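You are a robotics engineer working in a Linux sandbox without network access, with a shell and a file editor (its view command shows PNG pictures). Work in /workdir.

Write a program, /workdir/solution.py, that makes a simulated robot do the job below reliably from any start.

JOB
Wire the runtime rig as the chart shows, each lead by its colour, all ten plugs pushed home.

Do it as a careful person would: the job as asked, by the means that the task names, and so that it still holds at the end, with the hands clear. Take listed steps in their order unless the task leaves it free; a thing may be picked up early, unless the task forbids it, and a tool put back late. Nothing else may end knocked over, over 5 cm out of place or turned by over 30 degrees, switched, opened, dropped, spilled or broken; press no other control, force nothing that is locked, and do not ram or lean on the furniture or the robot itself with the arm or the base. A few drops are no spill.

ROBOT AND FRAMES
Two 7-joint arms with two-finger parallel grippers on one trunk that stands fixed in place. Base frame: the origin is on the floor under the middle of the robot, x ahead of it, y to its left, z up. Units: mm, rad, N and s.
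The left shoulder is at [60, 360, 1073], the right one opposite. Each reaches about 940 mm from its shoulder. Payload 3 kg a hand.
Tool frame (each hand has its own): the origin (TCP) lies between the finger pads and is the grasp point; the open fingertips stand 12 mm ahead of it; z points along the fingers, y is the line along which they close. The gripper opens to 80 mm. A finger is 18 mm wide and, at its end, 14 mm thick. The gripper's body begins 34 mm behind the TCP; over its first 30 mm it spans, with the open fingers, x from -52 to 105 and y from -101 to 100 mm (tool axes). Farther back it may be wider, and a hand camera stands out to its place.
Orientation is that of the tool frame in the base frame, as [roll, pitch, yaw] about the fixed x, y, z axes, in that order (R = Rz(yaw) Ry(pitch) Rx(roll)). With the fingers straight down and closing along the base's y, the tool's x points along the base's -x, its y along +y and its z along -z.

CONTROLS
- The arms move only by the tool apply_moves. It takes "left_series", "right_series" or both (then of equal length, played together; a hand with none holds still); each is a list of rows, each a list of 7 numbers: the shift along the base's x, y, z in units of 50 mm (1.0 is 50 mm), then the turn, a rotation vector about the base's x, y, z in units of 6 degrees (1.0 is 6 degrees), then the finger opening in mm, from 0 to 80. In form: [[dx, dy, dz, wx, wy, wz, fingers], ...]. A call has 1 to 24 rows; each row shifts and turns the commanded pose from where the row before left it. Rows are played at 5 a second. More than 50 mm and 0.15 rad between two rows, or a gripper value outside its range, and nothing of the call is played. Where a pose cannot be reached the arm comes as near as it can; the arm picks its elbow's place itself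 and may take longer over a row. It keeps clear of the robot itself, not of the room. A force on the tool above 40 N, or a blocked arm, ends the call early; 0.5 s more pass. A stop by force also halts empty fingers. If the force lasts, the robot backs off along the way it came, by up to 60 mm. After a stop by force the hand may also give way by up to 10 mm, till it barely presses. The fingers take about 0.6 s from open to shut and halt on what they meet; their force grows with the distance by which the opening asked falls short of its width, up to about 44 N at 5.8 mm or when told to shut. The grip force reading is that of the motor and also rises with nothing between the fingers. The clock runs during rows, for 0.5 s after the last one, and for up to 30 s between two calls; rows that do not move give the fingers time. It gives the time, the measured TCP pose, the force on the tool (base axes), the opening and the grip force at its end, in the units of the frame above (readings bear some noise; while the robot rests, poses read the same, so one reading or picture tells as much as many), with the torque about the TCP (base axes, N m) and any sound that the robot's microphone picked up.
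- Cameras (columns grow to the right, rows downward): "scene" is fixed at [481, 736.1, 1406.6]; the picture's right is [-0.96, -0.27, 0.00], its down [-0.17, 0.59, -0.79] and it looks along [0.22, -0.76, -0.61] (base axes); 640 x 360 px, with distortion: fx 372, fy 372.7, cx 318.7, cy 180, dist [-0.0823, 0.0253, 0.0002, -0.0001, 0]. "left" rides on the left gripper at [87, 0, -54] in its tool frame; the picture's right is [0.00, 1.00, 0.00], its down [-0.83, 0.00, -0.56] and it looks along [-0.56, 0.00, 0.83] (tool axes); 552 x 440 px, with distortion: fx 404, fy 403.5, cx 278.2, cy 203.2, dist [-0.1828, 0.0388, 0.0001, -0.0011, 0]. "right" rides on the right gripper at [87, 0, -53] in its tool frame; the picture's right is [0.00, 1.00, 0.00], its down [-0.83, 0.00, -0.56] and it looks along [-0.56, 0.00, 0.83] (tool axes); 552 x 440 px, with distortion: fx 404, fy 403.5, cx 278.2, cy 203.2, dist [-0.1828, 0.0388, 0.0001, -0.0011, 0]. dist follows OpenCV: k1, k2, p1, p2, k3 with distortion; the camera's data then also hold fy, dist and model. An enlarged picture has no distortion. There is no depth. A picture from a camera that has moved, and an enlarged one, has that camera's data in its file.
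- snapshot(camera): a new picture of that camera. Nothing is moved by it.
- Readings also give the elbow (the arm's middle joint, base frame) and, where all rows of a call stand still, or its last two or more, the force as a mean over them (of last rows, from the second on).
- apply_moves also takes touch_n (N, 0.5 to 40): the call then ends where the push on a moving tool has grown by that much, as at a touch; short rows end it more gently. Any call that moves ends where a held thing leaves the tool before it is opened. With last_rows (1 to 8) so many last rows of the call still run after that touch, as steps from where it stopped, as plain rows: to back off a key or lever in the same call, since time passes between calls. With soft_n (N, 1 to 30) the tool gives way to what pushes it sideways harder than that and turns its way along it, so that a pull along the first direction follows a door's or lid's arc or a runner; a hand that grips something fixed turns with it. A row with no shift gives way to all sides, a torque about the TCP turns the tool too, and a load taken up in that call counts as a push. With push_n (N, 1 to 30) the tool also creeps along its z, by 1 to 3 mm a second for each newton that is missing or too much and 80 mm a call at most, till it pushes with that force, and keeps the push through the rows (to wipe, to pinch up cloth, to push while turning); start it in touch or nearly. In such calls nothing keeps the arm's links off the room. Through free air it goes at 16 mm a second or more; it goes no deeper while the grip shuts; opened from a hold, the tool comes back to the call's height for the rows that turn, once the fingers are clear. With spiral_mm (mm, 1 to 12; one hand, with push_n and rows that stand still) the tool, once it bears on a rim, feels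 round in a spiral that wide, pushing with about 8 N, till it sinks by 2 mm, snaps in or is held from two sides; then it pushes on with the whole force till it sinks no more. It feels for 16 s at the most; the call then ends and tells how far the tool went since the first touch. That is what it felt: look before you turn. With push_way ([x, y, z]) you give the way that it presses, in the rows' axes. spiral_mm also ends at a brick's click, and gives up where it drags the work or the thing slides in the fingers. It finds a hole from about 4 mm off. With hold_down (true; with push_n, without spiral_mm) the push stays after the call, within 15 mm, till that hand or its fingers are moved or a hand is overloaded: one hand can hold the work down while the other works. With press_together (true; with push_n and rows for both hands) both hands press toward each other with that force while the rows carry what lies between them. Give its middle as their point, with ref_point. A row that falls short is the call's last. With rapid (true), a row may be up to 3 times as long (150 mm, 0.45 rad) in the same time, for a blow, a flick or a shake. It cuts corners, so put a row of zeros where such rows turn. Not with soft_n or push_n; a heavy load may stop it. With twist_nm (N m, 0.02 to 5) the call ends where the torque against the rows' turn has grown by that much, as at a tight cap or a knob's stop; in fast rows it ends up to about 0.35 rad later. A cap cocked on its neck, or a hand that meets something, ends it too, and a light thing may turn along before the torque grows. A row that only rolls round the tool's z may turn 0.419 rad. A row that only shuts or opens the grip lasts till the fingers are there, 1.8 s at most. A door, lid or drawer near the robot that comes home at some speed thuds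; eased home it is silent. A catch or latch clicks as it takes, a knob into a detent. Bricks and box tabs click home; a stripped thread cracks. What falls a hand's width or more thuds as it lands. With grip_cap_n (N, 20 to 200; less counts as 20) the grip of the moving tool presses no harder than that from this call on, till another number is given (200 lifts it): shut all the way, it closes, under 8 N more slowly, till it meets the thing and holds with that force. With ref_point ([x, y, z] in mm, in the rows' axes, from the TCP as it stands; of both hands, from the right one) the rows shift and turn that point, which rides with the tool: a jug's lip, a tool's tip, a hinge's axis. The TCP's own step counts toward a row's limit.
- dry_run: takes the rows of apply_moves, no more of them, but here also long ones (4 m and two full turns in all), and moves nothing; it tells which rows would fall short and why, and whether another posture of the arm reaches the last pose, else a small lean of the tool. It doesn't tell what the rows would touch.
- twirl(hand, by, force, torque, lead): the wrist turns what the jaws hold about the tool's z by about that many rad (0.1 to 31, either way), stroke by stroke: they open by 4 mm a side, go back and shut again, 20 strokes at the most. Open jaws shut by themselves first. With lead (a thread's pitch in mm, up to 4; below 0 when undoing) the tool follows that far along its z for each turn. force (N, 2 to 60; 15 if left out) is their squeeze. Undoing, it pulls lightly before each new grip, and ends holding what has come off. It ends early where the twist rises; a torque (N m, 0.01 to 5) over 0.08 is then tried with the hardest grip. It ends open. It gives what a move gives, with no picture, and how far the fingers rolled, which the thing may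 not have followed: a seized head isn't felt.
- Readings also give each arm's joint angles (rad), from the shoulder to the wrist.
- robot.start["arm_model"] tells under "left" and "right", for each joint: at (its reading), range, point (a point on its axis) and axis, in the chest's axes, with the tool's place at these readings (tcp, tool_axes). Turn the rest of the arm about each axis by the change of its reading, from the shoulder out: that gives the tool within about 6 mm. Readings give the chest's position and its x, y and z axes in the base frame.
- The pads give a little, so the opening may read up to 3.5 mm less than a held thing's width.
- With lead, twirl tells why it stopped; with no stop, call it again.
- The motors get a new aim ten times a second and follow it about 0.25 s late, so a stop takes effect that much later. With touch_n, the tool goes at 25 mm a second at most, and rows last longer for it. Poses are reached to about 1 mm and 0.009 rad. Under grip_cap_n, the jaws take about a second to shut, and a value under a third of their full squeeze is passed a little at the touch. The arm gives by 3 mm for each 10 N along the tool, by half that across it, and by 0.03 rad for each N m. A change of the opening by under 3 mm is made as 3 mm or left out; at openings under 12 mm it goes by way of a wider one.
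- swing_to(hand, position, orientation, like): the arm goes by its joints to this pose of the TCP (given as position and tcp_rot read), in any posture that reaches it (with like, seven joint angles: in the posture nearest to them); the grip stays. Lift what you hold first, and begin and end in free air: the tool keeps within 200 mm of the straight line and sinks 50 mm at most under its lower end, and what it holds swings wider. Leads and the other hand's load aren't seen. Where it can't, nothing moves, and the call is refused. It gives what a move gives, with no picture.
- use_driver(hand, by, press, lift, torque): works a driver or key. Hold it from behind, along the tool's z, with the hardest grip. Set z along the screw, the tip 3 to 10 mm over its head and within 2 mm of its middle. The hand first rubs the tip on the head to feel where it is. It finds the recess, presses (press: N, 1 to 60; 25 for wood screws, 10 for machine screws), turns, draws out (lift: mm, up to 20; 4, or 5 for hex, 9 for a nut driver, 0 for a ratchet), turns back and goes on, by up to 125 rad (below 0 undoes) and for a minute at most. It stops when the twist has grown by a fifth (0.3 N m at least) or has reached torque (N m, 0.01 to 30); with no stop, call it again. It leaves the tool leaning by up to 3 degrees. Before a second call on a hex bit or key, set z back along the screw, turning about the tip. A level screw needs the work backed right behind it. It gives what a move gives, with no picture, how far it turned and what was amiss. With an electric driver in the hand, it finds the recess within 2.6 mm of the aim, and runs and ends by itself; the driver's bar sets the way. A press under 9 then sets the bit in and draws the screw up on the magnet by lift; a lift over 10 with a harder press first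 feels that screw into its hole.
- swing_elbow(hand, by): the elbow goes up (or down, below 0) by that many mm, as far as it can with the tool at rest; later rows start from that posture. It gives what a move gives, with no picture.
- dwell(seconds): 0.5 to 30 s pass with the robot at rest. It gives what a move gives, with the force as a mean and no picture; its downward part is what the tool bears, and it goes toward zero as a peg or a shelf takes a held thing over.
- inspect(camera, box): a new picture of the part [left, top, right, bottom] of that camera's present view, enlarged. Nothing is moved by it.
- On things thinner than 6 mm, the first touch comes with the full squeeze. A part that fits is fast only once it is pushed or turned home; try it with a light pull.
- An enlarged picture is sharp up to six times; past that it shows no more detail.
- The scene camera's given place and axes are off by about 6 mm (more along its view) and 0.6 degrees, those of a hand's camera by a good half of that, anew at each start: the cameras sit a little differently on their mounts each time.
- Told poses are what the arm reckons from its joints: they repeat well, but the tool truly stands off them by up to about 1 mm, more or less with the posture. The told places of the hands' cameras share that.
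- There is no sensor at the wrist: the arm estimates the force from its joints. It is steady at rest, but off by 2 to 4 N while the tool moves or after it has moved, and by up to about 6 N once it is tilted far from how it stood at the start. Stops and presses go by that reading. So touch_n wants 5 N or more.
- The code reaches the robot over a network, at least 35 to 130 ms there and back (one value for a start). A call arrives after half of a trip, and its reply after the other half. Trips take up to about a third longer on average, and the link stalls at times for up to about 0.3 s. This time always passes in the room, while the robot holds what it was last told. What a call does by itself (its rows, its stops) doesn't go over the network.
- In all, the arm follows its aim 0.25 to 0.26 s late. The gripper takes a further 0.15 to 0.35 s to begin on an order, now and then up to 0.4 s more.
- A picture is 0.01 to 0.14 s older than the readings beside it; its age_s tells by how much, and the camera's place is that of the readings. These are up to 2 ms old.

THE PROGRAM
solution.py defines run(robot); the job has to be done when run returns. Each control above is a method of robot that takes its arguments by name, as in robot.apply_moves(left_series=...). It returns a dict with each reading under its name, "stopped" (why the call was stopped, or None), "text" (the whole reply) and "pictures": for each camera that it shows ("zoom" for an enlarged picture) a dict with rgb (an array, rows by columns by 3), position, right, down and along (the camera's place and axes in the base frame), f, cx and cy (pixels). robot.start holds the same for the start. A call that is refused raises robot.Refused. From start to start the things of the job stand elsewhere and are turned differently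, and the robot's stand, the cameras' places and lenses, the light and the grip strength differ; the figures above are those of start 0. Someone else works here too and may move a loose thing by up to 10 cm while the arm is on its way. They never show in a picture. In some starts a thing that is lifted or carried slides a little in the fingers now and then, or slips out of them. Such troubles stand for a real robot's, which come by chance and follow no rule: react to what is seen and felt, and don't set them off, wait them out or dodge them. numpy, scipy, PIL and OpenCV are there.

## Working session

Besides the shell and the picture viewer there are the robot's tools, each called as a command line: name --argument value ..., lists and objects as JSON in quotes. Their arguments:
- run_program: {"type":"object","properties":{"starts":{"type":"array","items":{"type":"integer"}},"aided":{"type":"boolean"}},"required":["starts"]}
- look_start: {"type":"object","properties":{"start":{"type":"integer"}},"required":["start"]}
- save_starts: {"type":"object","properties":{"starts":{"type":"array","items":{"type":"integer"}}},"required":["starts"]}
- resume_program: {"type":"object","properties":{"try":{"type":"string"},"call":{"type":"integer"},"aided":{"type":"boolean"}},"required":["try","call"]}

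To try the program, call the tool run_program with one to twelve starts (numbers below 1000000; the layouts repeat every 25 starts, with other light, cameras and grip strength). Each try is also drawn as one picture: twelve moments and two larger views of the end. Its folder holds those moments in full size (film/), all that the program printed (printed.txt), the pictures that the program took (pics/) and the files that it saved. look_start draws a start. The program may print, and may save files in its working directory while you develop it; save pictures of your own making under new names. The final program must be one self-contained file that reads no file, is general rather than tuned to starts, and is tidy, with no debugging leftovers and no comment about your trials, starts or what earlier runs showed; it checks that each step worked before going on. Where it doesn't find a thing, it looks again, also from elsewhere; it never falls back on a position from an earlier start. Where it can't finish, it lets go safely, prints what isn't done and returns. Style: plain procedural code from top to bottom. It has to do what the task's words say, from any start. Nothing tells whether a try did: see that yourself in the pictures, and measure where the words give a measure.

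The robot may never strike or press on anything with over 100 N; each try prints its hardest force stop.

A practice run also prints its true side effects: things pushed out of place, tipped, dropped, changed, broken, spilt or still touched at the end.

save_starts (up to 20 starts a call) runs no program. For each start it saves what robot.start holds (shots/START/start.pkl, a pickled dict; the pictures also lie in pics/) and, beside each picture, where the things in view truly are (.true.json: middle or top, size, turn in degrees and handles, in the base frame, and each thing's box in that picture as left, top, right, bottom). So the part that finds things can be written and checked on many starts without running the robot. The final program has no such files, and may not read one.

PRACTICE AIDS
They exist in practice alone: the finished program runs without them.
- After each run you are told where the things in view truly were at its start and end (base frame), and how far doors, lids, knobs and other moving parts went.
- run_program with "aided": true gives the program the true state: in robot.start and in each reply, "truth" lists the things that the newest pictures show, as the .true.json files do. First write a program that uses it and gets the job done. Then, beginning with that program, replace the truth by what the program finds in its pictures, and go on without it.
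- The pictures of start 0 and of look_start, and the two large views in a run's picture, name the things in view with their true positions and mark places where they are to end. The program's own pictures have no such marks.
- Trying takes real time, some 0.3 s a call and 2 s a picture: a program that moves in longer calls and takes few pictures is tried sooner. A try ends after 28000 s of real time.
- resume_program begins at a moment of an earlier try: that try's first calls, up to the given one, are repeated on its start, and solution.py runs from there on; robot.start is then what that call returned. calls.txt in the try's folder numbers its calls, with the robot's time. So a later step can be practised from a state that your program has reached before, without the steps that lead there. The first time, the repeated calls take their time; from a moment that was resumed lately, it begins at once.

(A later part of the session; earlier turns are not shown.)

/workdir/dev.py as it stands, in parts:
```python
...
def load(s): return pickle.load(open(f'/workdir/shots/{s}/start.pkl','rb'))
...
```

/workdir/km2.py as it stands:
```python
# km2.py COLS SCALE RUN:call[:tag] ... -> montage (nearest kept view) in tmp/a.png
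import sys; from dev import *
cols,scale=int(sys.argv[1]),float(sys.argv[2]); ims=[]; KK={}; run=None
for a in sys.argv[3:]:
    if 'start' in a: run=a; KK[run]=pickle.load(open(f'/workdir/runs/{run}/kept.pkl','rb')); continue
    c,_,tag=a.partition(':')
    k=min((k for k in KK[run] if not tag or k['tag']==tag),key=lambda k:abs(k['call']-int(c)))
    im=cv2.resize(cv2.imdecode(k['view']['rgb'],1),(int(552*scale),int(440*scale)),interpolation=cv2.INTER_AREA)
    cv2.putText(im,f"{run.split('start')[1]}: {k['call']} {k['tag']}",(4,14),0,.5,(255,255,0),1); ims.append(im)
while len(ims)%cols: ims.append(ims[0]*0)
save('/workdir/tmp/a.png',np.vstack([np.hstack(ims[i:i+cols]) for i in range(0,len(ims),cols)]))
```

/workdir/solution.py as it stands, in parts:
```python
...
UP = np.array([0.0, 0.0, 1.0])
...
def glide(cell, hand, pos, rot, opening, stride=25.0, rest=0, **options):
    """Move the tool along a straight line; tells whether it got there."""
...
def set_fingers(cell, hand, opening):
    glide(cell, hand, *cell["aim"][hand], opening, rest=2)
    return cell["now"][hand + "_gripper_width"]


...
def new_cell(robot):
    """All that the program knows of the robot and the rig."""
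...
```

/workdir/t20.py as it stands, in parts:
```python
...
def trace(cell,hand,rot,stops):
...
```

```bash
cd /workdir && python3 km2.py 3 0.9 036_start301 447:seek 481:seek 493:dragged 500:seek 511:seek 521:seek 527:seek 535:dragged 594:final; cat src/b_arm.py; ls runs/036_start301/ ; ls runs/036_start301/film
```

```text
# ---------------------------------------------------------------- moving and looking

def tool_pose(cell, hand):
    now = cell["now"]
    return np.array(now[hand + "_position"]), Rotation.from_euler("xyz", now[hand + "_tcp_rot"]).as_matrix()


def joints(cell, hand):
    return np.array(cell["now"][hand + "_joint angles"])


def arrived(cell, hand, pos, rot):
    at, axes = tool_pose(cell, hand)
    return np.linalg.norm(at - pos) < 4 and Rotation.from_matrix(rot @ axes.T).magnitude() < 0.04


def glide(cell, hand, pos, rot, opening, stride=25.0, rest=0, **options):
    """Move the tool along a straight line; tells whether it got there."""
    start, axes = cell["aim"][hand]
    shift, spin = pos - start, Rotation.from_matrix(rot @ axes.T).as_rotvec()
    count = int(np.clip(np.ceil(max(np.linalg.norm(shift) / stride, np.linalg.norm(spin) / 0.07)), 1, 24 - rest))
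    rows = [[*(shift / count / 50), *(np.degrees(spin) / count / 6), opening]] * count
    rows += [[0] * 6 + [opening]] * rest
    cell["now"] = cell["robot"].apply_moves(**{hand + "_series": rows}, **options)
    cell["aim"][hand] = tool_pose(cell, hand) if cell["now"]["stopped"] else (pos, rot)
    return not cell["now"]["stopped"] and arrived(cell, hand, pos, rot)


def corners(origin, axes, xs, ys, zs):
    return origin + np.stack(np.meshgrid(xs, ys, zs), axis=-1).reshape(-1, 3) @ axes.T


def hand_points(opening):
    """Points that fill the fingers, the gripper's body and its camera, in the tool frame."""
    half = opening / 2
    parts = [((-20, 20), (-101, 101), (-60, -34)), ((-30, 30), (-101, 101), (-95, -62)),
             ((-54, -30), (-18, 18), (-84, -47)), ((80, 104), (-14, 14), (-66, -54)),
             ((90, 113), (-14, 14), (-84, -68)), ((-40, 40), (-40, 40), (-200, -200))]
    for side in (-1, 1):
        parts += [((-9, 9), (side * half, side * (half + 14)), (-6, 12)),
                  ((-9, 9), (side * (half + 3), side * (half + 20)), (-13, -13)),
                  ((-10, 10), (side * (half + 8), side * (half + 27)), (-34, -20))]
    return np.vstack([corners(0, np.eye(3), *[np.linspace(a, b, int(abs(b - a) / 13) + 2) for a, b in part])
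                      for part in parts])


def solids(cell):
    """The instruments and the plugs in their sockets, as (origin, axes, low corner, high corner)."""
    found = []
    for name, pose in cell["boxes"].items():
        width, depth, height = BOXES[name]["size"]
        found.append((face_frame(pose)[0], turn(UP, pose[2]), (0, -width / 2, 0), (depth, width / 2, height)))
    for name, label in cell["plugged"]:
        pose = cell["boxes"][name]
        found += [(socket_point(pose, name, label), turn(UP, pose[2]), (-length, -radius, -radius), (0, radius, radius))
                  for length, radius in ((BODY, 6), (BODY + BOOT + 10, 4))]
    return found


def clearance(cell, points):
    """The least distance from these points to an instrument, a plug in its socket or the wall."""
    least = points[:, 1].min() - cell["wall"]
    for origin, axes, low, high in solids(cell):
        local = (points - origin) @ axes
        least = min(least, np.linalg.norm(local - np.clip(local, low, high), axis=1).min())
    if "sphere" in cell["boxes"]:
        pose = cell["boxes"]["sphere"]
        dome = face_frame(pose)[0] + heading(pose[2]) * BOXES["sphere"]["size"][1] / 2 + UP * BOXES["sphere"]["size"][2]
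        least = min(least, np.linalg.norm(points - dome, axis=1).min() - DOME_RADIUS)
    return least


def swing_is_clear(cell, hand, q_from, q_to, shape):
    """Whether the hand and the arm keep off everything while the joints go from one posture to the other."""
    gaps = []
    for share in np.linspace(0, 1, 12):
        pos, rot, *chain = arm_chain(cell, hand, q_from + share * (q_to - q_from))
        points = pos + shape @ rot.T
        arm_gap = min(gap for _, _, gap in wall_gaps(cell, *chain))
        gaps.append(min(clearance(cell, points), points[:, 2].min() - TABLE_Z - 6, arm_gap + 16))
    return min(gaps) >= min(12, gaps[0] - 1, gaps[-1] - 1)


def find_route(cell, hand, pos, rot, shape, ceiling):
    """The stops (posture, place, axes) on a clear way to a pose: straight, else over the top or round the front."""
    ends = tool_pose(cell, hand), (pos, rot)
    for height, setback in ((0, 0), (830, 0), (0, 40), (860, 0), (860, 40), (900, 0), (980, 0), (980, 60)):
        poses = [(np.array([x - setback, y, max(z, height)]), axes)
                 for (x, y, z), axes in ends if z < height - 5 or setback]
        stops = [(posture(cell, hand, *pose), *pose) for pose in poses + [(pos, rot)]]
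        postures = [joints(cell, hand)] + [stop[0] for stop in stops]
        if height <= ceiling and all(q is not None for q in postures) and all(
                swing_is_clear(cell, hand, a, b, shape) for a, b in zip(postures, postures[1:])):
            return stops
    return []


def pauses(cell, hand, q_from, q_to):
    """Stops that split a swing near the wall; in one piece, the elbow would stray where the arm is not dexterous."""
    stops = []
    for q in np.linspace(q_from, q_to, int(np.abs(q_to - q_from).max() / 0.35) + 2)[1:-1]:
        pos, rot, *chain = arm_chain(cell, hand, q)
        if wall_gaps(cell, *chain)[0][2] < 80 and 0.09 < dexterity(cell, hand, q) < 0.25:
            stops.append((q, pos, rot))
    return stops


def swing(cell, hand, q, pos, rot):
    """Swing the arm by its joints to a pose, in the posture q; tells whether it got there."""
    try:
        cell["now"] = cell["robot"].swing_to(hand=hand, position=list(pos), like=list(q),
                                             orientation=list(Rotation.from_matrix(rot).as_euler("xyz")))
    except cell["robot"].Refused as refusal:
        log("travel refused", hand, pos, q, refusal)  #D
        cell["refused"].append((hand, q))
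        return False
    cell["aim"][hand] = tool_pose(cell, hand) if cell["now"]["stopped"] else (pos, rot)
    return not cell["now"]["stopped"] and arrived(cell, hand, pos, rot)


def travel(cell, hand, pos, rot, load=()):
    """Bring the tool, and the load's points, through free air to a pose; back out where the arm is blocked."""
    shape = np.vstack([hand_points(cell["now"][hand + "_gripper_width"]), *load])
    route, there = find_route(cell, hand, pos, rot, shape, 860 if len(load) else np.inf), False
    route or log("travel: no route", hand, pos, joints(cell, hand))  #D
    for goal in route:
        for stop in pauses(cell, hand, joints(cell, hand), goal[0]) + [goal]:
            start = joints(cell, hand), *tool_pose(cell, hand)
            there = swing(cell, hand, *stop)
            if cell["now"]["stopped"]:
                log("travel blocked", hand, stop[1], tool_pose(cell, hand)[0])  #D
                swing(cell, hand, *start)
                return False
        if not there:
            log("travel failed", hand, goal[1], tool_pose(cell, hand)[0])  #D
            break
    return there


def set_fingers(cell, hand, opening):
    glide(cell, hand, *cell["aim"][hand], opening, rest=2)
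    return cell["now"][hand + "_gripper_width"]


def park(cell, hand):
    place = np.array([520, 400, 1010] if hand == "left" else [600, max(-400, cell["wall"] + 180), 1150])
    rot = grip_axes(0.3, 0.5) if hand == "left" else grip_axes(-0.3, 0.6)
    return np.linalg.norm(tool_pose(cell, hand)[0] - place) < 30 or travel(cell, hand, place, rot)


def make_room(cell, hand):
    """Park the other hand."""
    return park(cell, "right" if hand == "left" else "left")


def look(cell, hand, around=None):
    """A picture from a hand's camera; enlarged to the given points, if any."""
    if around is None:
        picture = cell["robot"].snapshot(camera=hand)["pictures"][hand]
    else:
        pixels = project(around[0], around[1])
        box = np.clip(np.r_[pixels.min(axis=0), pixels.max(axis=0)], 0, np.tile(around[0]["rgb"].shape[1::-1], 2))
        picture = cell["robot"].inspect(camera=hand, box=box.astype(int).tolist())["pictures"]["zoom"]
    return dict(corrected(picture, cell["fix"][hand]), hand=hand, tool=tool_pose(cell, hand),
                opening=cell["now"][hand + "_gripper_width"])


def new_cell(robot):
    """All that the program knows of the robot and the rig."""
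    arms = {hand: {key: np.array(value, float) for key, value in robot.start["arm_model"][hand].items()}
            for hand in HANDS}
    for model in arms.values():
        model["axis"] /= np.linalg.norm(model["axis"], axis=1)[:, None]
    cell = dict(robot=robot, now=robot.start, arms=arms, chest=np.array(robot.start["chest position"]),
                fix={hand: np.zeros(6) for hand in HANDS}, wall=-np.inf, boxes={}, plugged={}, stuck=set(),
                last_seen={}, misses=[], refused=[])
    cell["aim"] = {hand: tool_pose(cell, hand) for hand in HANDS}
    return cell


calls.txt
cells.pkl
film
film.png
kept.pkl
log.txt
pics
printed.txt
solution.py
trace.pkl
00_0s.png
01_44s.png
02_77s.png
03_102s.png
04_142s.png
05_200s.png
06_275s.png
07_385s.png
08_533s.png
09_630s.png
10_739s.png
11_846s.png
```

View /workdir/tmp/a.png

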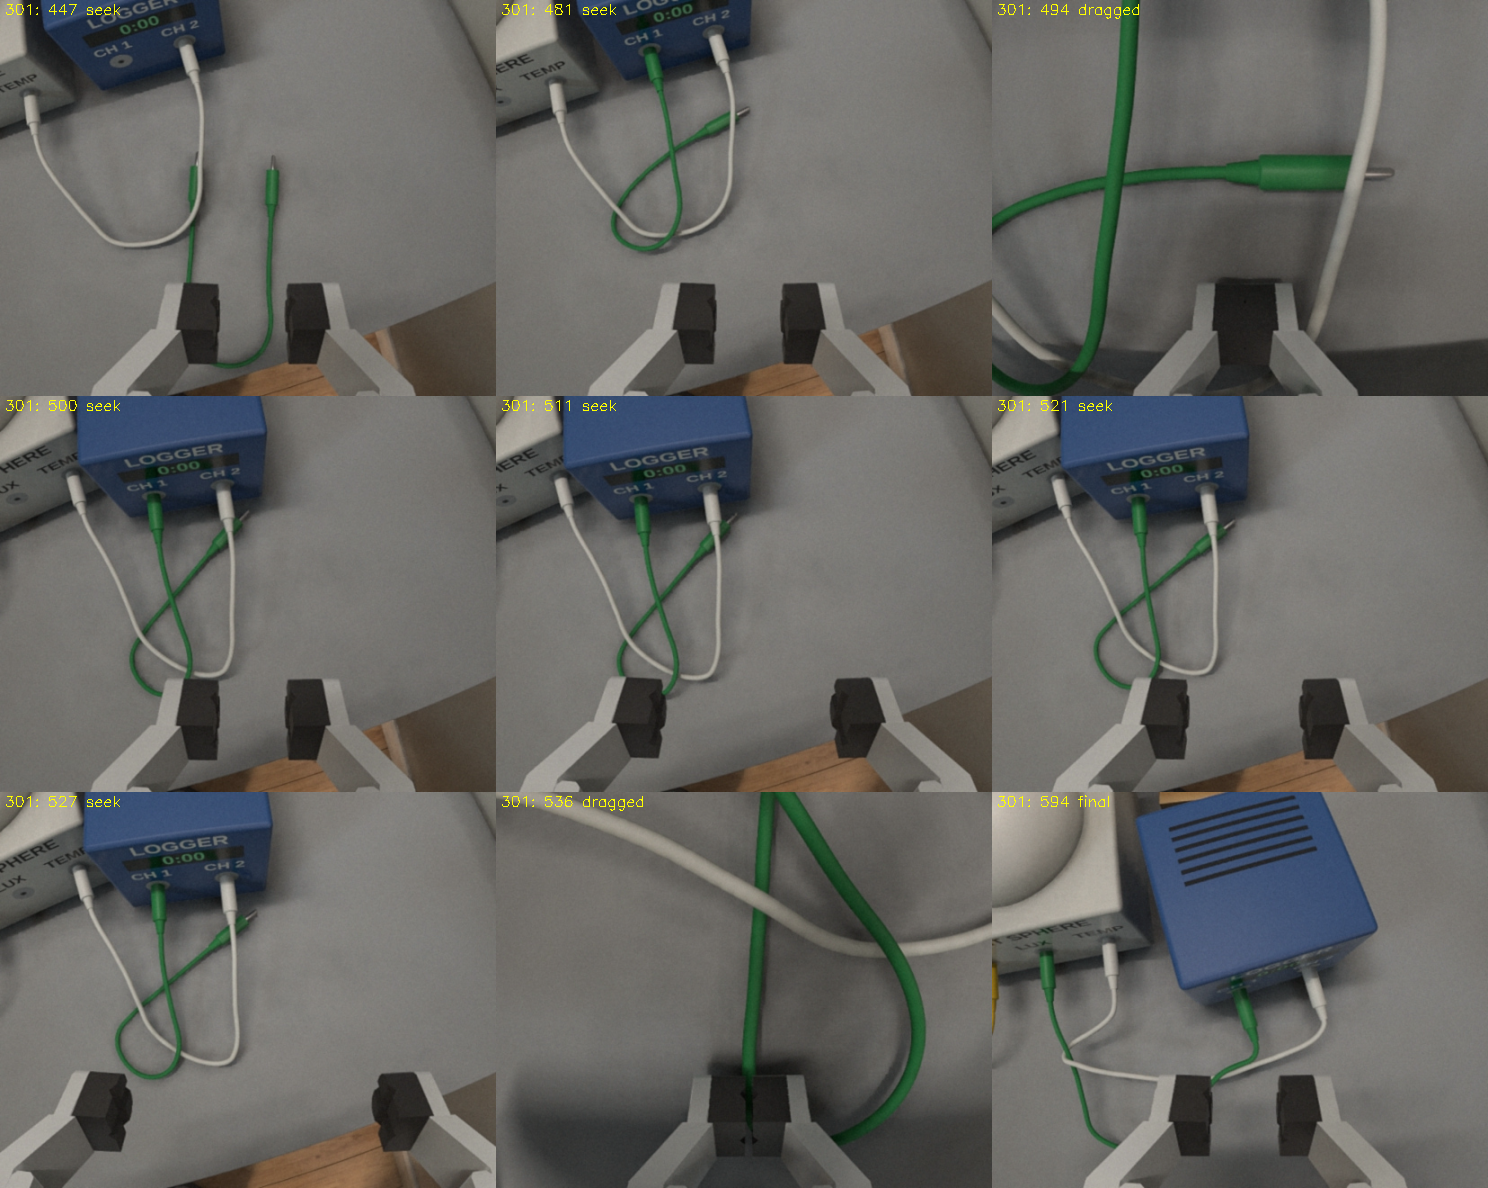

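```bash
cd /workdir && cat t59.py; python3 t59.py '036_start301' | tail -12; cat foot/dev.py | head -70; sed -n 480,498p runs/036_start301/calls.txt | cut -c1-220
```

```text
# drags: taut measure against outcome
import sys,re,ast; from dev import *
rows=[]
for pat in sys.argv[1:]:
  for f in sorted(glob.glob(f'runs/{pat}/log.txt')):
    run=f.split('/')[1]; L=open(f).readlines(); T=C=None
    for i,l in enumerate(L):
        m=re.match(r'\[(\d+)\] DRAG (\w+) (\[\[.*?\]\]) (\{.*\})',l)
        if not m: continue
        d=next((x for x in L[i+1:i+8] if 'dragged' in x or 'MISS' in x),'')
        if 'dragged' not in d: continue
        T=T or {t['call']:t for t in pickle.load(open(f'runs/{run}/trace.pkl','rb'))}; C=C or pickle.load(open(f'runs/{run}/cells.pkl','rb'))
        g=ast.literal_eval(m[4]); c=int(d[1:d.index(']')]); h=g['hand']; cell=C[max(k for k in C if k<=int(m[1]))]
        start=np.array(T[c-1][h+'_position']); end=np.array(T[c][h+'_position']); f0=np.array(T[c-1][h+'_force'])
        rot=Rotation.from_euler('xyz',T[c][h+'_tcp_rot']).as_matrix()
        F=max(np.linalg.norm(T[k][h+'_force']-f0) for k in range(c,c+4) if T[k].get(h+'_force'))
        best=(0,'',0,0)
        for col,pair in WIRING.items():
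            if all(s in cell['plugged'] for s in pair):
                A=[socket_place(cell,s)-heading(cell['boxes'][s[0]][2])*42 for s in pair]
                def span(p): p=p-rot[:,2]*15; return sum(np.linalg.norm(p-a) for a in A)
                inside=A[1][1]-15<start[1]<A[0][1]+15
                if inside: best=max(best,(span(end),col,span(start),depth_of(cell,start)))
        nxt=[k for k in sorted(C) if k>c][:2]; mv=max([np.abs((C[k]['boxes'][n]-cell['boxes'][n])*[1,1,100]).max() for k in nxt for n in BOXES] or [0])
        rows.append((best[0],f"{run[-3:]} {c} {'R' if 'rise' in g else 'T'}{m[2][0]} tilt {g['tilt']} skew {g['skew']} {best[1]} span {best[2]:.0f}->{best[0]:.0f} depth {best[3]:.0f}->{depth_of(cell,end):.0f} stop {'True' in d} F {F:.0f} moved {mv:.0f}",'True' in d or F>6 or mv>5))
print(len(rows))
for s,t,bad in sorted(rows):
    if bad or s>275: print(t,'<<<'*int(bad))
4
301 300 Ry tilt 0.77 skew 0.0  span 0->0 depth 0->132 stop True F 4 moved 0 <<<
301 535 Tg tilt 0.38 skew 0.0 white span 257->318 depth 133->155 stop False F 2 moved 17 <<<


# ---- development aids
import pickle as _pk, copy as _cp, os as _os
np.set_printoptions(precision=1, suppress=True, linewidth=250)
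_D = dict(truth=[], kept=[], log=open("log.txt", "w"), calls=0, cells={}, trace=[])
def log(*a):
    print(f"[{_D['calls']}]", *[str(x).replace("array","").replace("np.float64","").replace("  "," ") for x in a], file=_D["log"], flush=True)
def show(x):
    if isinstance(x, list): return [np.r_[p["pose"] * [1, 1, 57.3], 100 * p["likeness"]].round(1).tolist() for p in x]
    return x and {k: v if isinstance(v, (str, tuple)) and k != "aim" else v[0].round().tolist() if k == "aim" else v[:2].round().tolist() if k == "pull" else round(float(v), 2) for k, v in x.items() if k not in ("pose", "thickness", "spots")}
def _slim(cell): return _cp.deepcopy({k: [{a: b for a, b in m.items() if a != "spots"} for m in v] if k == "misses" else v for k, v in cell.items() if k not in ("robot", "now")})
def keep(tag, **k):
    if k.get("view") is None: return
    if "cell" in k: k["cell"] = _slim(k["cell"])
    if "grip" in k: k["grip"] = {a: b for a, b in k["grip"].items() if a != "spots"}
    enc = lambda v: dict(v, rgb=cv2.imencode(".jpg", v["rgb"], [cv2.IMWRITE_JPEG_QUALITY, 97, cv2.IMWRITE_JPEG_SAMPLING_FACTOR, cv2.IMWRITE_JPEG_SAMPLING_FACTOR_444])[1])
    k["more"], k["view"] = [enc(v) for v in k.get("more", [])], enc(k["view"])
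    _D["kept"].append(dict(k, tag=tag, truth=_D["truth"], call=_D["calls"]))
def checkpoint(cell): _D["cells"][_D["calls"]] = _slim(cell); log("-- checkpoint")
def restore(cell):
    if RESUME is None: return cell
    cells = _pk.load(open(f"/workdir/runs/{RESUME[0]}/cells.pkl", "rb")); _D["calls"] = RESUME[1]
    old = cells[RESUME[1]]
    return dict(cell, **dict(old, misses=[m for m in old["misses"] if isinstance(m, dict)]))
def true_plugs(colour, raw=False):
    T = [t for t in _D["truth"] if t["name"] == colour + " plug"]
    if raw:
        return [np.r_[t["centre"], (t["yaw"] + 270) % 360 - 180, t["tilt"]] for t in T]
    return [np.r_[np.array(t["centre"]) + heading(np.radians(t["yaw"] + 90)) * (6 - PLUGS[colour][2] / 2), (t["yaw"] + 270) % 360 - 180, t["tilt"] - 90].round().astype(int).tolist() for t in T]
def true_box(name):
    return [np.r_[(np.array(t["centre"]) - heading(np.radians(t["yaw"] + 90)) * t["size"][1] / 2)[:2], t["yaw"] + 90] for t in _D["truth"]
            if t["name"] == dict(supply="bench supply", driver="driver box", sphere="light sphere", logger="runtime logger")[name]]
class _Spy:
    def __init__(s, r): s._r = r; s.start = r.start; s.Refused = r.Refused
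    def __getattr__(s, n):
        def f(**k):
            r = getattr(s._r, n)(**k)
            _D["calls"] += 1
            _D["trace"].append(dict(call=_D["calls"], name=n, stopped=r.get("stopped"), **{k: r.get(k) for k in r if k.startswith(("left_", "right_")) or k == "time"}))
            if r.get("pictures"): _D["truth"] = r.get("truth") or []
            if r.get("stopped") and "touch_n" not in k and "spiral_mm" not in k: log("!! STOP", n, r["stopped"][:120])
            for l in r["text"].split("\n"):
                if l.startswith("heard") and l != "heard: snap": log("!!", l)
            return r
        return f
_run = run
def run(robot):
    try:
        _run(_Spy(robot))
    finally:
        _pk.dump(_D["kept"], open("kept.pkl", "wb")); _pk.dump(_D["cells"], open("cells.pkl", "wb")); _pk.dump(_D["trace"], open("trace.pkl", "wb"))
RESUME = None
480 634.3 s swing_to
481 634.4 s snapshot
482 640.9 s apply_moves
483 644.4 s swing_to
484 646.1 s apply_moves
485 648.3 s apply_moves
486 649.1 s apply_moves
487 650.3 s apply_moves
488 650.5 s snapshot
489 650.6 s snapshot
490 651.9 s apply_moves
491 652.7 s apply_moves
492 653.9 s apply_moves
493 657.4 s apply_moves
494 657.5 s snapshot
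495 659.1 s apply_moves
496 660.3 s apply_moves
497 662.1 s swing_to
498 662.3 s snapshot
```

```bash
cd /workdir && python3 - <<'EOF'
import pickle,numpy as np
np.set_printoptions(precision=1,suppress=True)
T=pickle.load(open('runs/036_start301/trace.pkl','rb'))
for t in T:
    if 483<=t['call']<=498 or 503<=t['call']<=516: print(t['call'],t['name'],np.array(t['right_position']),np.array(t['right_tcp_rot']).round(2),np.array(t['right_force']),t['right_gripper_width'],bool(t['stopped']))
EOF
ls runs/036_start301/pics | sed -n '1,3p'; ls runs/036_start301/pics | grep -E '^(48[0-9]|49[0-9])_' ; python3 km2.py 3 0.9 036_start301 488:swept 494:dragged 500:seek
```

```text
483 swing_to [ 681.9 -381.   818. ] [ 3.1 -0.6  0. ] [ 1.7  1.  -0.5] 0.0 False
484 apply_moves [ 681.3 -377.1  812.9] [ 3.1 -0.6  0. ] [1.1 0.3 0.2] 2.1 False
485 apply_moves [ 681.4 -376.9  774.9] [ 3.1 -0.6  0. ] [ 2.1  1.4 -0.8] 2.1 False
486 apply_moves [ 681.4 -380.7  775.2] [ 3.1 -0.6  0. ] [ 1.8  1.5 -0.5] 2.1 False
487 apply_moves [ 681.4 -380.6  775.2] [ 3.1 -0.6  0. ] [ 1.7  1.5 -0.6] 0.0 False
000_left.json
000_left.png
000_right.json
488_right.json
488_right.png
490_right.json
490_right.png
492_right.json
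492_right.png
494_right.json
494_right.png
498_right.json
498_right.pngTraceback (most recent call last):
  File "<stdin>", line 5, in <module>
KeyError: 'right_position'
```

View /workdir/tmp/a.png

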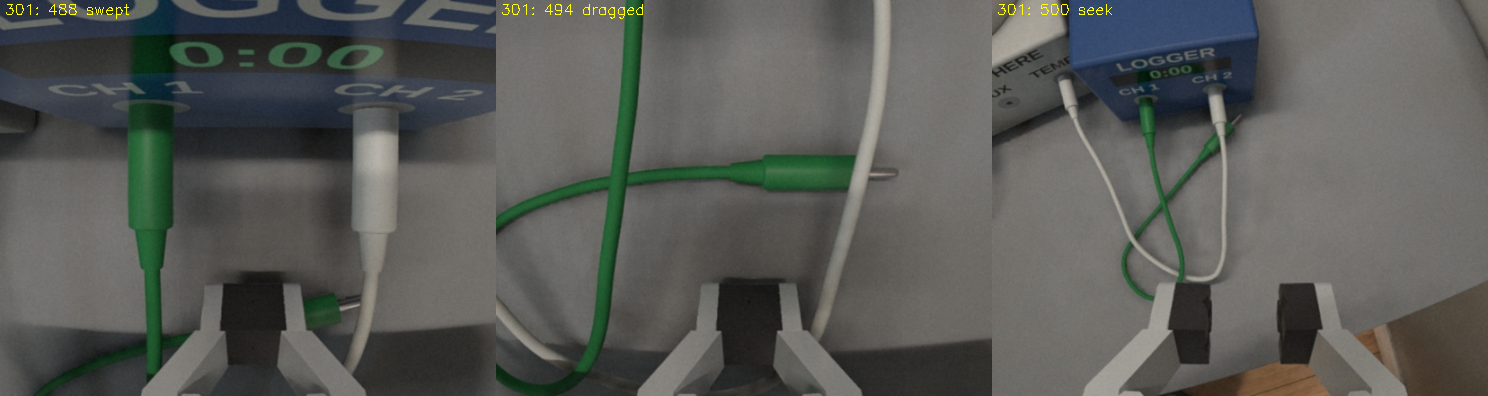

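```bash
cd /workdir && python3 - <<'EOF'
import pickle,numpy as np
np.set_printoptions(precision=1,suppress=True)
T=pickle.load(open('runs/036_start301/trace.pkl','rb'))
for t in T:
    if 'right_position' in t and (490<=t['call']<=499 or 503<=t['call']<=516): print(t['call'],t['name'],np.array(t['right_position']),np.array(t['right_tcp_rot']).round(2),np.array(t['right_force']),t['right_gripper_width'],bool(t['stopped']))
EOF
```

```text
490 apply_moves [ 681.6 -381.   762.9] [ 3.1 -0.6  0. ] [1.6 1.3 0.1] 0.0 False
491 apply_moves [ 681.6 -381.1  763. ] [ 3.1 -0.6  0. ] [1.7 1.2 0. ] 0.0 False
492 apply_moves [ 681.6 -381.1  763. ] [ 3.1 -0.6  0. ] [1.6 1.2 0.1] 0.0 False
493 apply_moves [ 616.9 -381.   762.9] [ 3.1 -0.6  0. ] [ 3.3  0.5 -1.2] 0.0 False
495 apply_moves [ 616.8 -381.   762.9] [ 3.1 -0.6  0. ] [ 2.8  0.8 -1.4] 20.0 False
496 apply_moves [ 604.  -381.   817.8] [ 3.1 -0.6  0. ] [ 3.9 -0.9 -0.8] 20.0 False
497 swing_to [ 541.3 -384.8  950.9] [ 3.1 -0.8 -0.3] [ 1.3  0.3 -2. ] 20.0 False
499 swing_to [ 508.4 -385.8  965.7] [ 3.1 -0.4 -0.1] [2.4 0.2 0.2] 20.0 False
503 apply_moves [ 625.3 -348.1  805.5] [ 3.1 -0.4 -0.3] [ 1.7  0.9 -0.5] 42.1 False
504 apply_moves [ 625.3 -347.8  771.2] [ 3.1 -0.4 -0.3] [ 0.7  0.  -0.5] 42.1 False
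505 apply_moves [ 626.4 -347.6  767.7] [-3.1 -0.4 -0.3] [ 1.  -0.4  3.1] 42.1 True
506 apply_moves [ 625.6 -347.6  768.1] [-3.1 -0.4 -0.3] [2.3 0.1 2.4] 51.0 False
507 apply_moves [ 616.  -345.1  824.9] [-3.1 -0.4 -0.3] [ 1.8  0.8 -1.4] 51.0 False
508 swing_to [ 541.9 -391.9  951. ] [ 3.1 -0.8 -0.3] [ 1.4  0.6 -2. ] 51.0 False
510 swing_to [ 509.1 -393.2  965.7] [ 3.1 -0.4 -0.1] [ 1.7 -0.1 -0.4] 51.0 False
512 apply_moves [ 508.7 -393.6  965.7] [-3.1 -0.4 -0.1] [ 1.5  0.2 -0.6] 25.0 False
513 swing_to [ 633.7 -360.8  810.6] [ 3.1 -0.8 -0.6] [ 2.1  0.4 -1.4] 25.0 False
514 apply_moves [ 633.6 -360.7  806.3] [ 3.1 -0.8 -0.6] [ 2.2  1.2 -1. ] 25.0 False
515 apply_moves [ 634.  -359.   788.7] [-3.1 -0.8 -0.6] [0.6 0.4 4. ] 25.0 True
516 apply_moves [ 632.9 -359.2  790.1] [-3.1 -0.8 -0.6] [-0.9 -0.2  0.5] 33.5 False
```

```bash
cd /workdir && grep -E "^\[(41[1-6]|47[6-9]|48[0-5]|49[5-9]|50[0-3]|77[4-9]|78[0-4]|80[5-9]|81[0-2])\] (down|shut|SWEEP|not)" runs/036_start313/log.txt; grep -E " (shut) " runs/036_start313/log.txt | tr '\n' ';'; echo; grep -E "^\[(27[6-9]|28[0-3])\] (down|shut|DRAG)" runs/036_start301/log.txt runs/024_start201/log.txt
```

```text
[413] down [ 0.7 -0.2 2.1] [1.3, 0.1, 4.3] False
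[415] shut 2.6 [1.4, 1.0, 5.0] 2.2
[481] down [0.8 0. 1.8] [2.7, 0.9, 7.7] False
[483] shut 0.0 [2.5, -0.9, 5.9] 2.4
[499] down [ 1. -0.2 1.9] [2.6, 0.6, 7.4] False
[501] shut 0.0 [1.5, -0.6, 7.4] 2.4
[780] down [0.2 0.6 2.2] [2.0, 3.4, 6.0] False
[782] shut 0.0 [1.4, 0.5, 5.7] 2.1
[809] down [-0.1 0. -0.1] [0.9, 2.3, 1.3] False
[811] shut 0.7 [0.8, 2.3, 1.4] 0.1
[26] shut 10.6 [0.0, 1.1, 1.7] 0.2;[50] shut 10.6 [-0.2, 0.3, 0.9] 0.3;[83] shut 11.2 [-0.4, -0.6, 1.4] 0.4;[123] shut 10.9 [-0.2, 0.2, 1.9] 0.0;[156] shut 2.6 [-0.1, 0.9, 2.3] 0.1;[173] shut 11.2 [-0.9, 0.9, 1.0] 0.5;[213] shut 10.6 [1.2, 1.0, 1.6] -0.5;[245] shut 11.2 [-1.2, 1.1, 2.2] 0.1;[279] shut 9.6 [0.3, 1.4, 1.9] 0.3;[305] shut 9.6 [1.2, 2.3, 2.6] 0.0;[339] shut 9.9 [-0.9, 2.2, 2.1] -0.5;[382] shut 9.6 [0.9, 2.2, 2.9] 0.3;[415] shut 2.6 [1.4, 1.0, 5.0] 2.2;[483] shut 0.0 [2.5, -0.9, 5.9] 2.4;[501] shut 0.0 [1.5, -0.6, 7.4] 2.4;[782] shut 0.0 [1.4, 0.5, 5.7] 2.1;[811] shut 0.7 [0.8, 2.3, 1.4] 0.1;[827] shut 9.6 [0.8, 2.0, 1.6] 0.5;
runs/036_start301/log.txt:[280] down [ 0.2 -0.1 0.5] [0.7, -1.1, 1.1] False
runs/036_start301/log.txt:[282] shut 0.0 [0.7, -1.0, 1.3] 0.4
runs/024_start201/log.txt:[276] DRAG yellow [[625.7, -97.9, -110.3, 80.6]] {'tilt': 0.38, 'back': 62.0, 'skew': 2.79, 'opening': 31.82, 'cost': 22.2, 'pull': [-6.0, 40.0], 'hand': 'right'}
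runs/024_start201/log.txt:[281] down [ 0.1 -0.4 -0.2] [-0.9, 1.6, -0.8] False
runs/024_start201/log.txt:[283] shut 0.0 [-0.8, 1.6, -0.8] 0.0
```

```bash
cd /workdir && ls -d runs/033* runs/034* runs/035*; awk '/^def back_up/,/^def misses_at/' runs/033*/solution.py; grep -v "checkpoint\|  push\|foreign\|pad " runs/033*/log.txt | cut -c1-170 | head -90
```

```text
runs/033_start252
runs/034_start252
runs/035_start263
def back_up(cell, name, yaw):
    """Ease an instrument back with two fingertips, above its plugs, until the riser behind it holds it."""
    pose, height = cell["boxes"][name], 68 if any(socket[0] == name for socket in cell["plugged"]) else 62
    hand, way, rot, opening = nearer_hand(pose[1]), heading(yaw), grip_axes(yaw), 60.0
    touch = face_frame(pose)[0] + UP * height - way * (15 + (opening / 2 + 14) * abs(np.tan(pose[2] - yaw)))
    if not make_room(cell, hand):
        return
    set_fingers(cell, hand, opening)
    if not travel(cell, hand, touch - way * 25, rot) or not glide(cell, hand, touch - way * 2, rot, opening, stride=6):
        return
    idle, force, slide = np.array(cell["now"][hand + "_force"]), 0.0, 0.0
    while force < 25 and slide < BOX_SLIDE and not cell["now"]["stopped"]:
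        glide(cell, hand, cell["aim"][hand][0] + way * 1.6, rot, opening)
        force = (idle - cell["now"][hand + "_force"]) @ way
        slide = (tool_pose(cell, hand)[0] - face_frame(pose)[0]) @ way + 15
        log(f"   back {slide:.1f} F {force:.1f}")  #D
    glide(cell, hand, cell["aim"][hand][0] - way * 30, rot, opening, stride=10)
    cell["boxes"][name] = np.r_[pose[:2] + way[:2] * max(slide, 0), yaw if slide > -2 else pose[2]]
    view = overview(cell, hand, pose[1], nearer=25)
    if view is not None:
        check_box(cell, view, name)
    log("BACKED", name, cell["boxes"][name] * [1, 1, 57.3], true_box(name))  #D


def steady_boxes(cell):
    """Back up the light instruments that stand out of line, as they would slide and turn under a plug."""
    def depth(name):
        return cell["boxes"][name][:2] @ heading(rig_yaw(cell))[:2]

    for name in sorted(("driver", "sphere", "logger"), key=depth) * 2:
        if depth(name) < max(map(depth, BOXES)) - 4:
            back_up(cell, name, rig_yaw(cell))
    cell["places"] = dict(cell["boxes"])


def put_back(cell, name):
    """Push an instrument back if a lead has dragged it far from its place; tells whether that was needed."""
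    place = cell["places"][name]
    ahead, _, turned = (cell["boxes"][name] - place) @ turn(UP, place[2])
    dragged = ahead < -35 or abs(turned) > 0.3
    if dragged:
        back_up(cell, name, place[2])
    return dragged


def misses_at(cell, place, reach):
[785] lettering logger [ 749.4 -234.7  -0.4] 0.38 []
[785] lettering logger [ 764.4 -216.9 -23.3] 0.64 []
[787] lettering logger [ 755.9 -241.4  -3.5] 0.48 []
[787] lettering logger [ 765.8 -196.8 -23. ] 0.83 []
[787] seated ('logger', 'CH 2') 0.88 0.6 0.5
[787] seated ('logger', 'CH 1') 0.51 1.9 -0.3
[789] lettering logger [ 766.2 -196.5 -23. ] 0.84 []
[789] MISSING [('logger', 'CH 1')]
[791] lettering sphere [728.4 -35.3 -16.1] 0.87 []
[791] seated ('sphere', 'LED') 0.72 0.7 0.1
[791] seated ('sphere', 'TEMP') 0.93 1.3 0.0
[791] seated ('sphere', 'LUX') 0.79 0.8 -0.3
[795]   back -13.8 F 0.5
[796]   back -13.4 F 3.0
[797]   back -13.4 F 7.3
[798]   back -13.1 F 10.3
[799]   back -12.8 F 15.7
[800]   back -12.6 F 19.6
[801]   back -10.0 F 16.6
[802]   back -9.9 F 20.2
[803]   back -7.9 F 17.5
[804] !! STOP apply_moves stopped in row 1 (right hand): the force on the tool passed its limit at 40 N (the readings are from after the stop); th
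[804]   back -6.5 F -2.4
[807] BACKED sphere [728.4 -35.3 -16.1] []
[810] lettering driver [791.6 119.2 -0.2] 0.8 []
[810] seated ('driver', 'IN +') 0.85 2.0 -1.2
[810] seated ('driver', 'IN -') 0.92 1.8 -0.7
[810] seated ('driver', 'LED OUT') 0.71 1.2 -1.3
[812] lettering supply [773.3 278.7  8.5] 0.81 []
[812] seated ('supply', 'OUT +') 0.85 1.7 -0.3
[812] seated ('supply', 'OUT -') 0.91 1.6 -1.1
[817] lettering logger [ 766. -196.2 -23.3] 0.77 []
[817] seated ('logger', 'CH 2') 0.9 0.7 -0.4
[817] seated ('logger', 'CH 1') 0.75 0.8 -1.0
[822]   back -19.7 F -0.7
[823]   back -19.1 F 3.4
[824]   back -19.0 F 7.4
[825]   back -19.0 F 11.5
[826]   back -18.3 F 15.2
[827]   back -16.9 F 14.5
[828]   back -16.8 F 22.7
[829]   back -14.5 F 16.4
[830]   back -14.4 F 21.6
[831]   back -12.1 F 21.7
[832]   back -12.1 F 27.3
[836] BACKED logger [ 766. -196.2 -23.3] []
[838] lettering sphere [733.3 -35.7 -15.2] 0.87 []
[838] seated ('sphere', 'LED') 0.72 0.8 -0.1
[838] seated ('sphere', 'TEMP') 0.93 1.4 -0.2
[838] seated ('sphere', 'LUX') 0.8 0.9 -0.8
[842]   back -12.6 F -0.2
[843]   back -12.5 F 3.0
[844]   back -12.3 F 6.0
[845]   back -12.1 F 11.5
[846]   back -12.0 F 12.6
[847]   back -10.1 F 15.1
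[848]   back -10.1 F 18.0
[849]   back -8.5 F 16.9
[850]   back -7.3 F 22.5
[851]   back -5.0 F 18.4
[852]   back -3.8 F 20.6
[853]   back -2.7 F 19.7
[854]   back -0.5 F 19.1
[855]   back -0.4 F 23.2
[856] !! STOP apply_moves stopped in row 1 (right hand): the force on the tool passed its limit at 40 N (the readings are from after the stop); th
[856]   back 1.1 F 0.8
[859] BACKED sphere [734.4 -35.7  0. ] []
[862] lettering driver [791.1 118.6 -0.1] 0.81 []
[862] seated ('driver', 'IN +') 0.84 1.9 -0.5
[862] seated ('driver', 'IN -') 0.92 1.8 0.1
[862] seated ('driver', 'LED OUT') 0.72 1.1 -0.2
[864] lettering supply [773.3 279.1  8.4] 0.81 []
[864] seated ('supply', 'OUT +') 0.85 1.6 -0.5
[864] seated ('supply', 'OUT -') 0.92 1.7 -1.2
[869] lettering logger [ 770.7 -198.  -21.1] 0.79 []
[869] seated ('logger', 'CH 2') 0.9 0.4 -1.4
[869] seated ('logger', 'CH 1') 0.75 0.6 -2.0
[874]   back -17.3 F 0.8
[875]   back -16.9 F 3.5
[876]   back -16.9 F 7.2
[877]   back -16.7 F 10.6
[878]   back -14.9 F 10.6
[879]   back -13.9 F 12.2
[880]   back -11.8 F 11.6
[881]   back -10.4 F 12.7
[882]   back -9.7 F 16.3
[883]   back -9.7 F 18.8
[884]   back -7.7 F 17.1
[885]   back -7.7 F 23.2
[886]   back -6.0 F 20.4
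```

```bash
cd /workdir && cat rs.sh build.sh; ls foot; grep -h -A14 "BACKED\|   back" runs/036_start30[1-4]/log.txt | grep "back \|BACKED" | head -60 | awk '{printf "%s;", $0} END {print ""}' | cut -c1-1500
cat > foot/hook.py <<'EOF'

def run(robot):
    cell = new_cell(robot)
    hand = "right"
    def report(tag):
        r = robot.snapshot(camera="scene")
        T = [t for t in r.get("truth", []) if t["name"] in ("runtime logger", "light sphere")]
        robot.snapshot(camera="right")
        print(tag, np.round(cell["now"]["right_position"]), cell["now"]["right_force"], bool(cell["now"]["stopped"]), [(t["name"][:3], np.round(t["centre"][:2]).tolist(), round(t["yaw"] + 90, 1)) for t in T])
    report("start")
    pos, rot = cell["aim"][hand]
    glide(cell, hand, pos + (-65, 0, 0.5), rot, 0, stride=5, touch_n=8); report("pulled")
    set_fingers(cell, hand, 20); report("opened")
    pos, rot = cell["aim"][hand]
    glide(cell, hand, pos + UP * 35 - rot[:, 2] * 25, rot, 20); report("left")
    pos, rot = cell["aim"][hand]
    for k in range(1, 6):
        glide(cell, hand, pos + np.array([-63, -4, 133]) * k / 5, rot, 20); report(f"up{k}")
def log(*a): pass
EOF
./build.sh foot/hook.py; tail -5 solution.py
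```

```text
#!/bin/bash
# rs.sh RUN CALL: dev build that resumes
cd /workdir; ./build.sh foot/dev.py; sed -i "s/^RESUME = None/RESUME = (\"$1\", $2)/" solution.py
#!/bin/bash
# build.sh [footer]: concatenate src/*.py (+ a development footer) into solution.py; without a footer, the final build
cd /workdir
if [ -n "$1" ]; then cat src/*.py "$@" | grep -v '#F$' > solution.py
else cat src/*.py | grep -v '#D$' | sed 's/if not cell\["boxes"\] and not survey/if not survey/; s/ as refusal:/:/; s/  #F$//' | sed -e :a -e '/^\n*$/{$d;N;ba' -e '}' > solution.py; fi
python3 -m py_compile solution.py; wc -l solution.py
dev.py
j.py
survey.py
t_elbow.py
x1.py
x2.py
x3.py
[20]   back -1.4 F 0.1;[21]   back -1.2 F 3.2;[22]   back -0.7 F 6.7;[23]   back 0.6 F 8.2;[24]   back 1.8 F 9.1;[25]   back 3.4 F 9.8;[26]   back 4.7 F 10.3;[27]   back 6.3 F 10.6;[28]   back 8.1 F 9.3;[29]   back 9.9 F 9.1;[30]   back 11.8 F 8.8;[31]   back 12.8 F 11.1;[32]   back 14.4 F 9.7;[33]   back 15.8 F 11.8;[34]   back 17.4 F 11.0;[35]   back 18.9 F 11.4;[36]   back 20.6 F 11.4;[37]   back 23.2 F 9.5;[38]   back 25.1 F 10.7;[39]   back 25.5 F 12.4;[40]   back 25.7 F 16.3;[41]   back 26.0 F 19.7;[42]   back 26.2 F 23.4;[43]   back 26.4 F 25.7;[46] BACKED logger [ 741.6 -383.3  0.2] [];[50]   back -2.3 F -0.1;[51]   back -1.0 F 1.5;[52]   back -0.8 F 5.9;[53]   back -0.6 F 9.3;[54]   back 0.9 F 11.1;[55]   back 1.8 F 8.5;[56]   back 3.1 F 10.1;[57]   back 4.8 F 10.0;[58]   back 5.1 F 11.1;[59]   back 5.4 F 16.3;[60]   back 5.4 F 18.1;[61]   back 5.3 F 23.4;[62]   back 5.3 F 27.5;[65] BACKED driver [741.7 -33.5  0.2] [];[20]   back -1.3 F 0.3;[21]   back -1.4 F 4.9;[22]   back -0.4 F 7.1;[23]   back -0.4 F 9.7;[24]   back 2.4 F 8.0;[25]   back 2.4 F 9.9;[26]   back 5.3 F 11.2;[27]   back 6.5 F 10.7;[28]   back 8.2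 F 10.9;[29]   back 10.0 F 7.4;[30]   back 11.9 F 8.4;[31]   back 13.8 F 7.6;[32]   back 15.6 F 8.4;[33]   back 15.7 F 10.0;[34]   back 18.2 F 8.1;[35]   back 19.4 F 8.2;[36]   back 21.7 F 8.5;[37]   back 22.7 F 11.1;[38]   back 25.1 F 7.9;[39]   back 26.3 F 9.4;[40]   back 26.7 F 11.0;
1901 solution.py
    glide(cell, hand, pos + UP * 35 - rot[:, 2] * 25, rot, 20); report("left")
    pos, rot = cell["aim"][hand]
    for k in range(1, 6):
        glide(cell, hand, pos + np.array([-63, -4, 133]) * k / 5, rot, 20); report(f"up{k}")
def log(*a): pass
```

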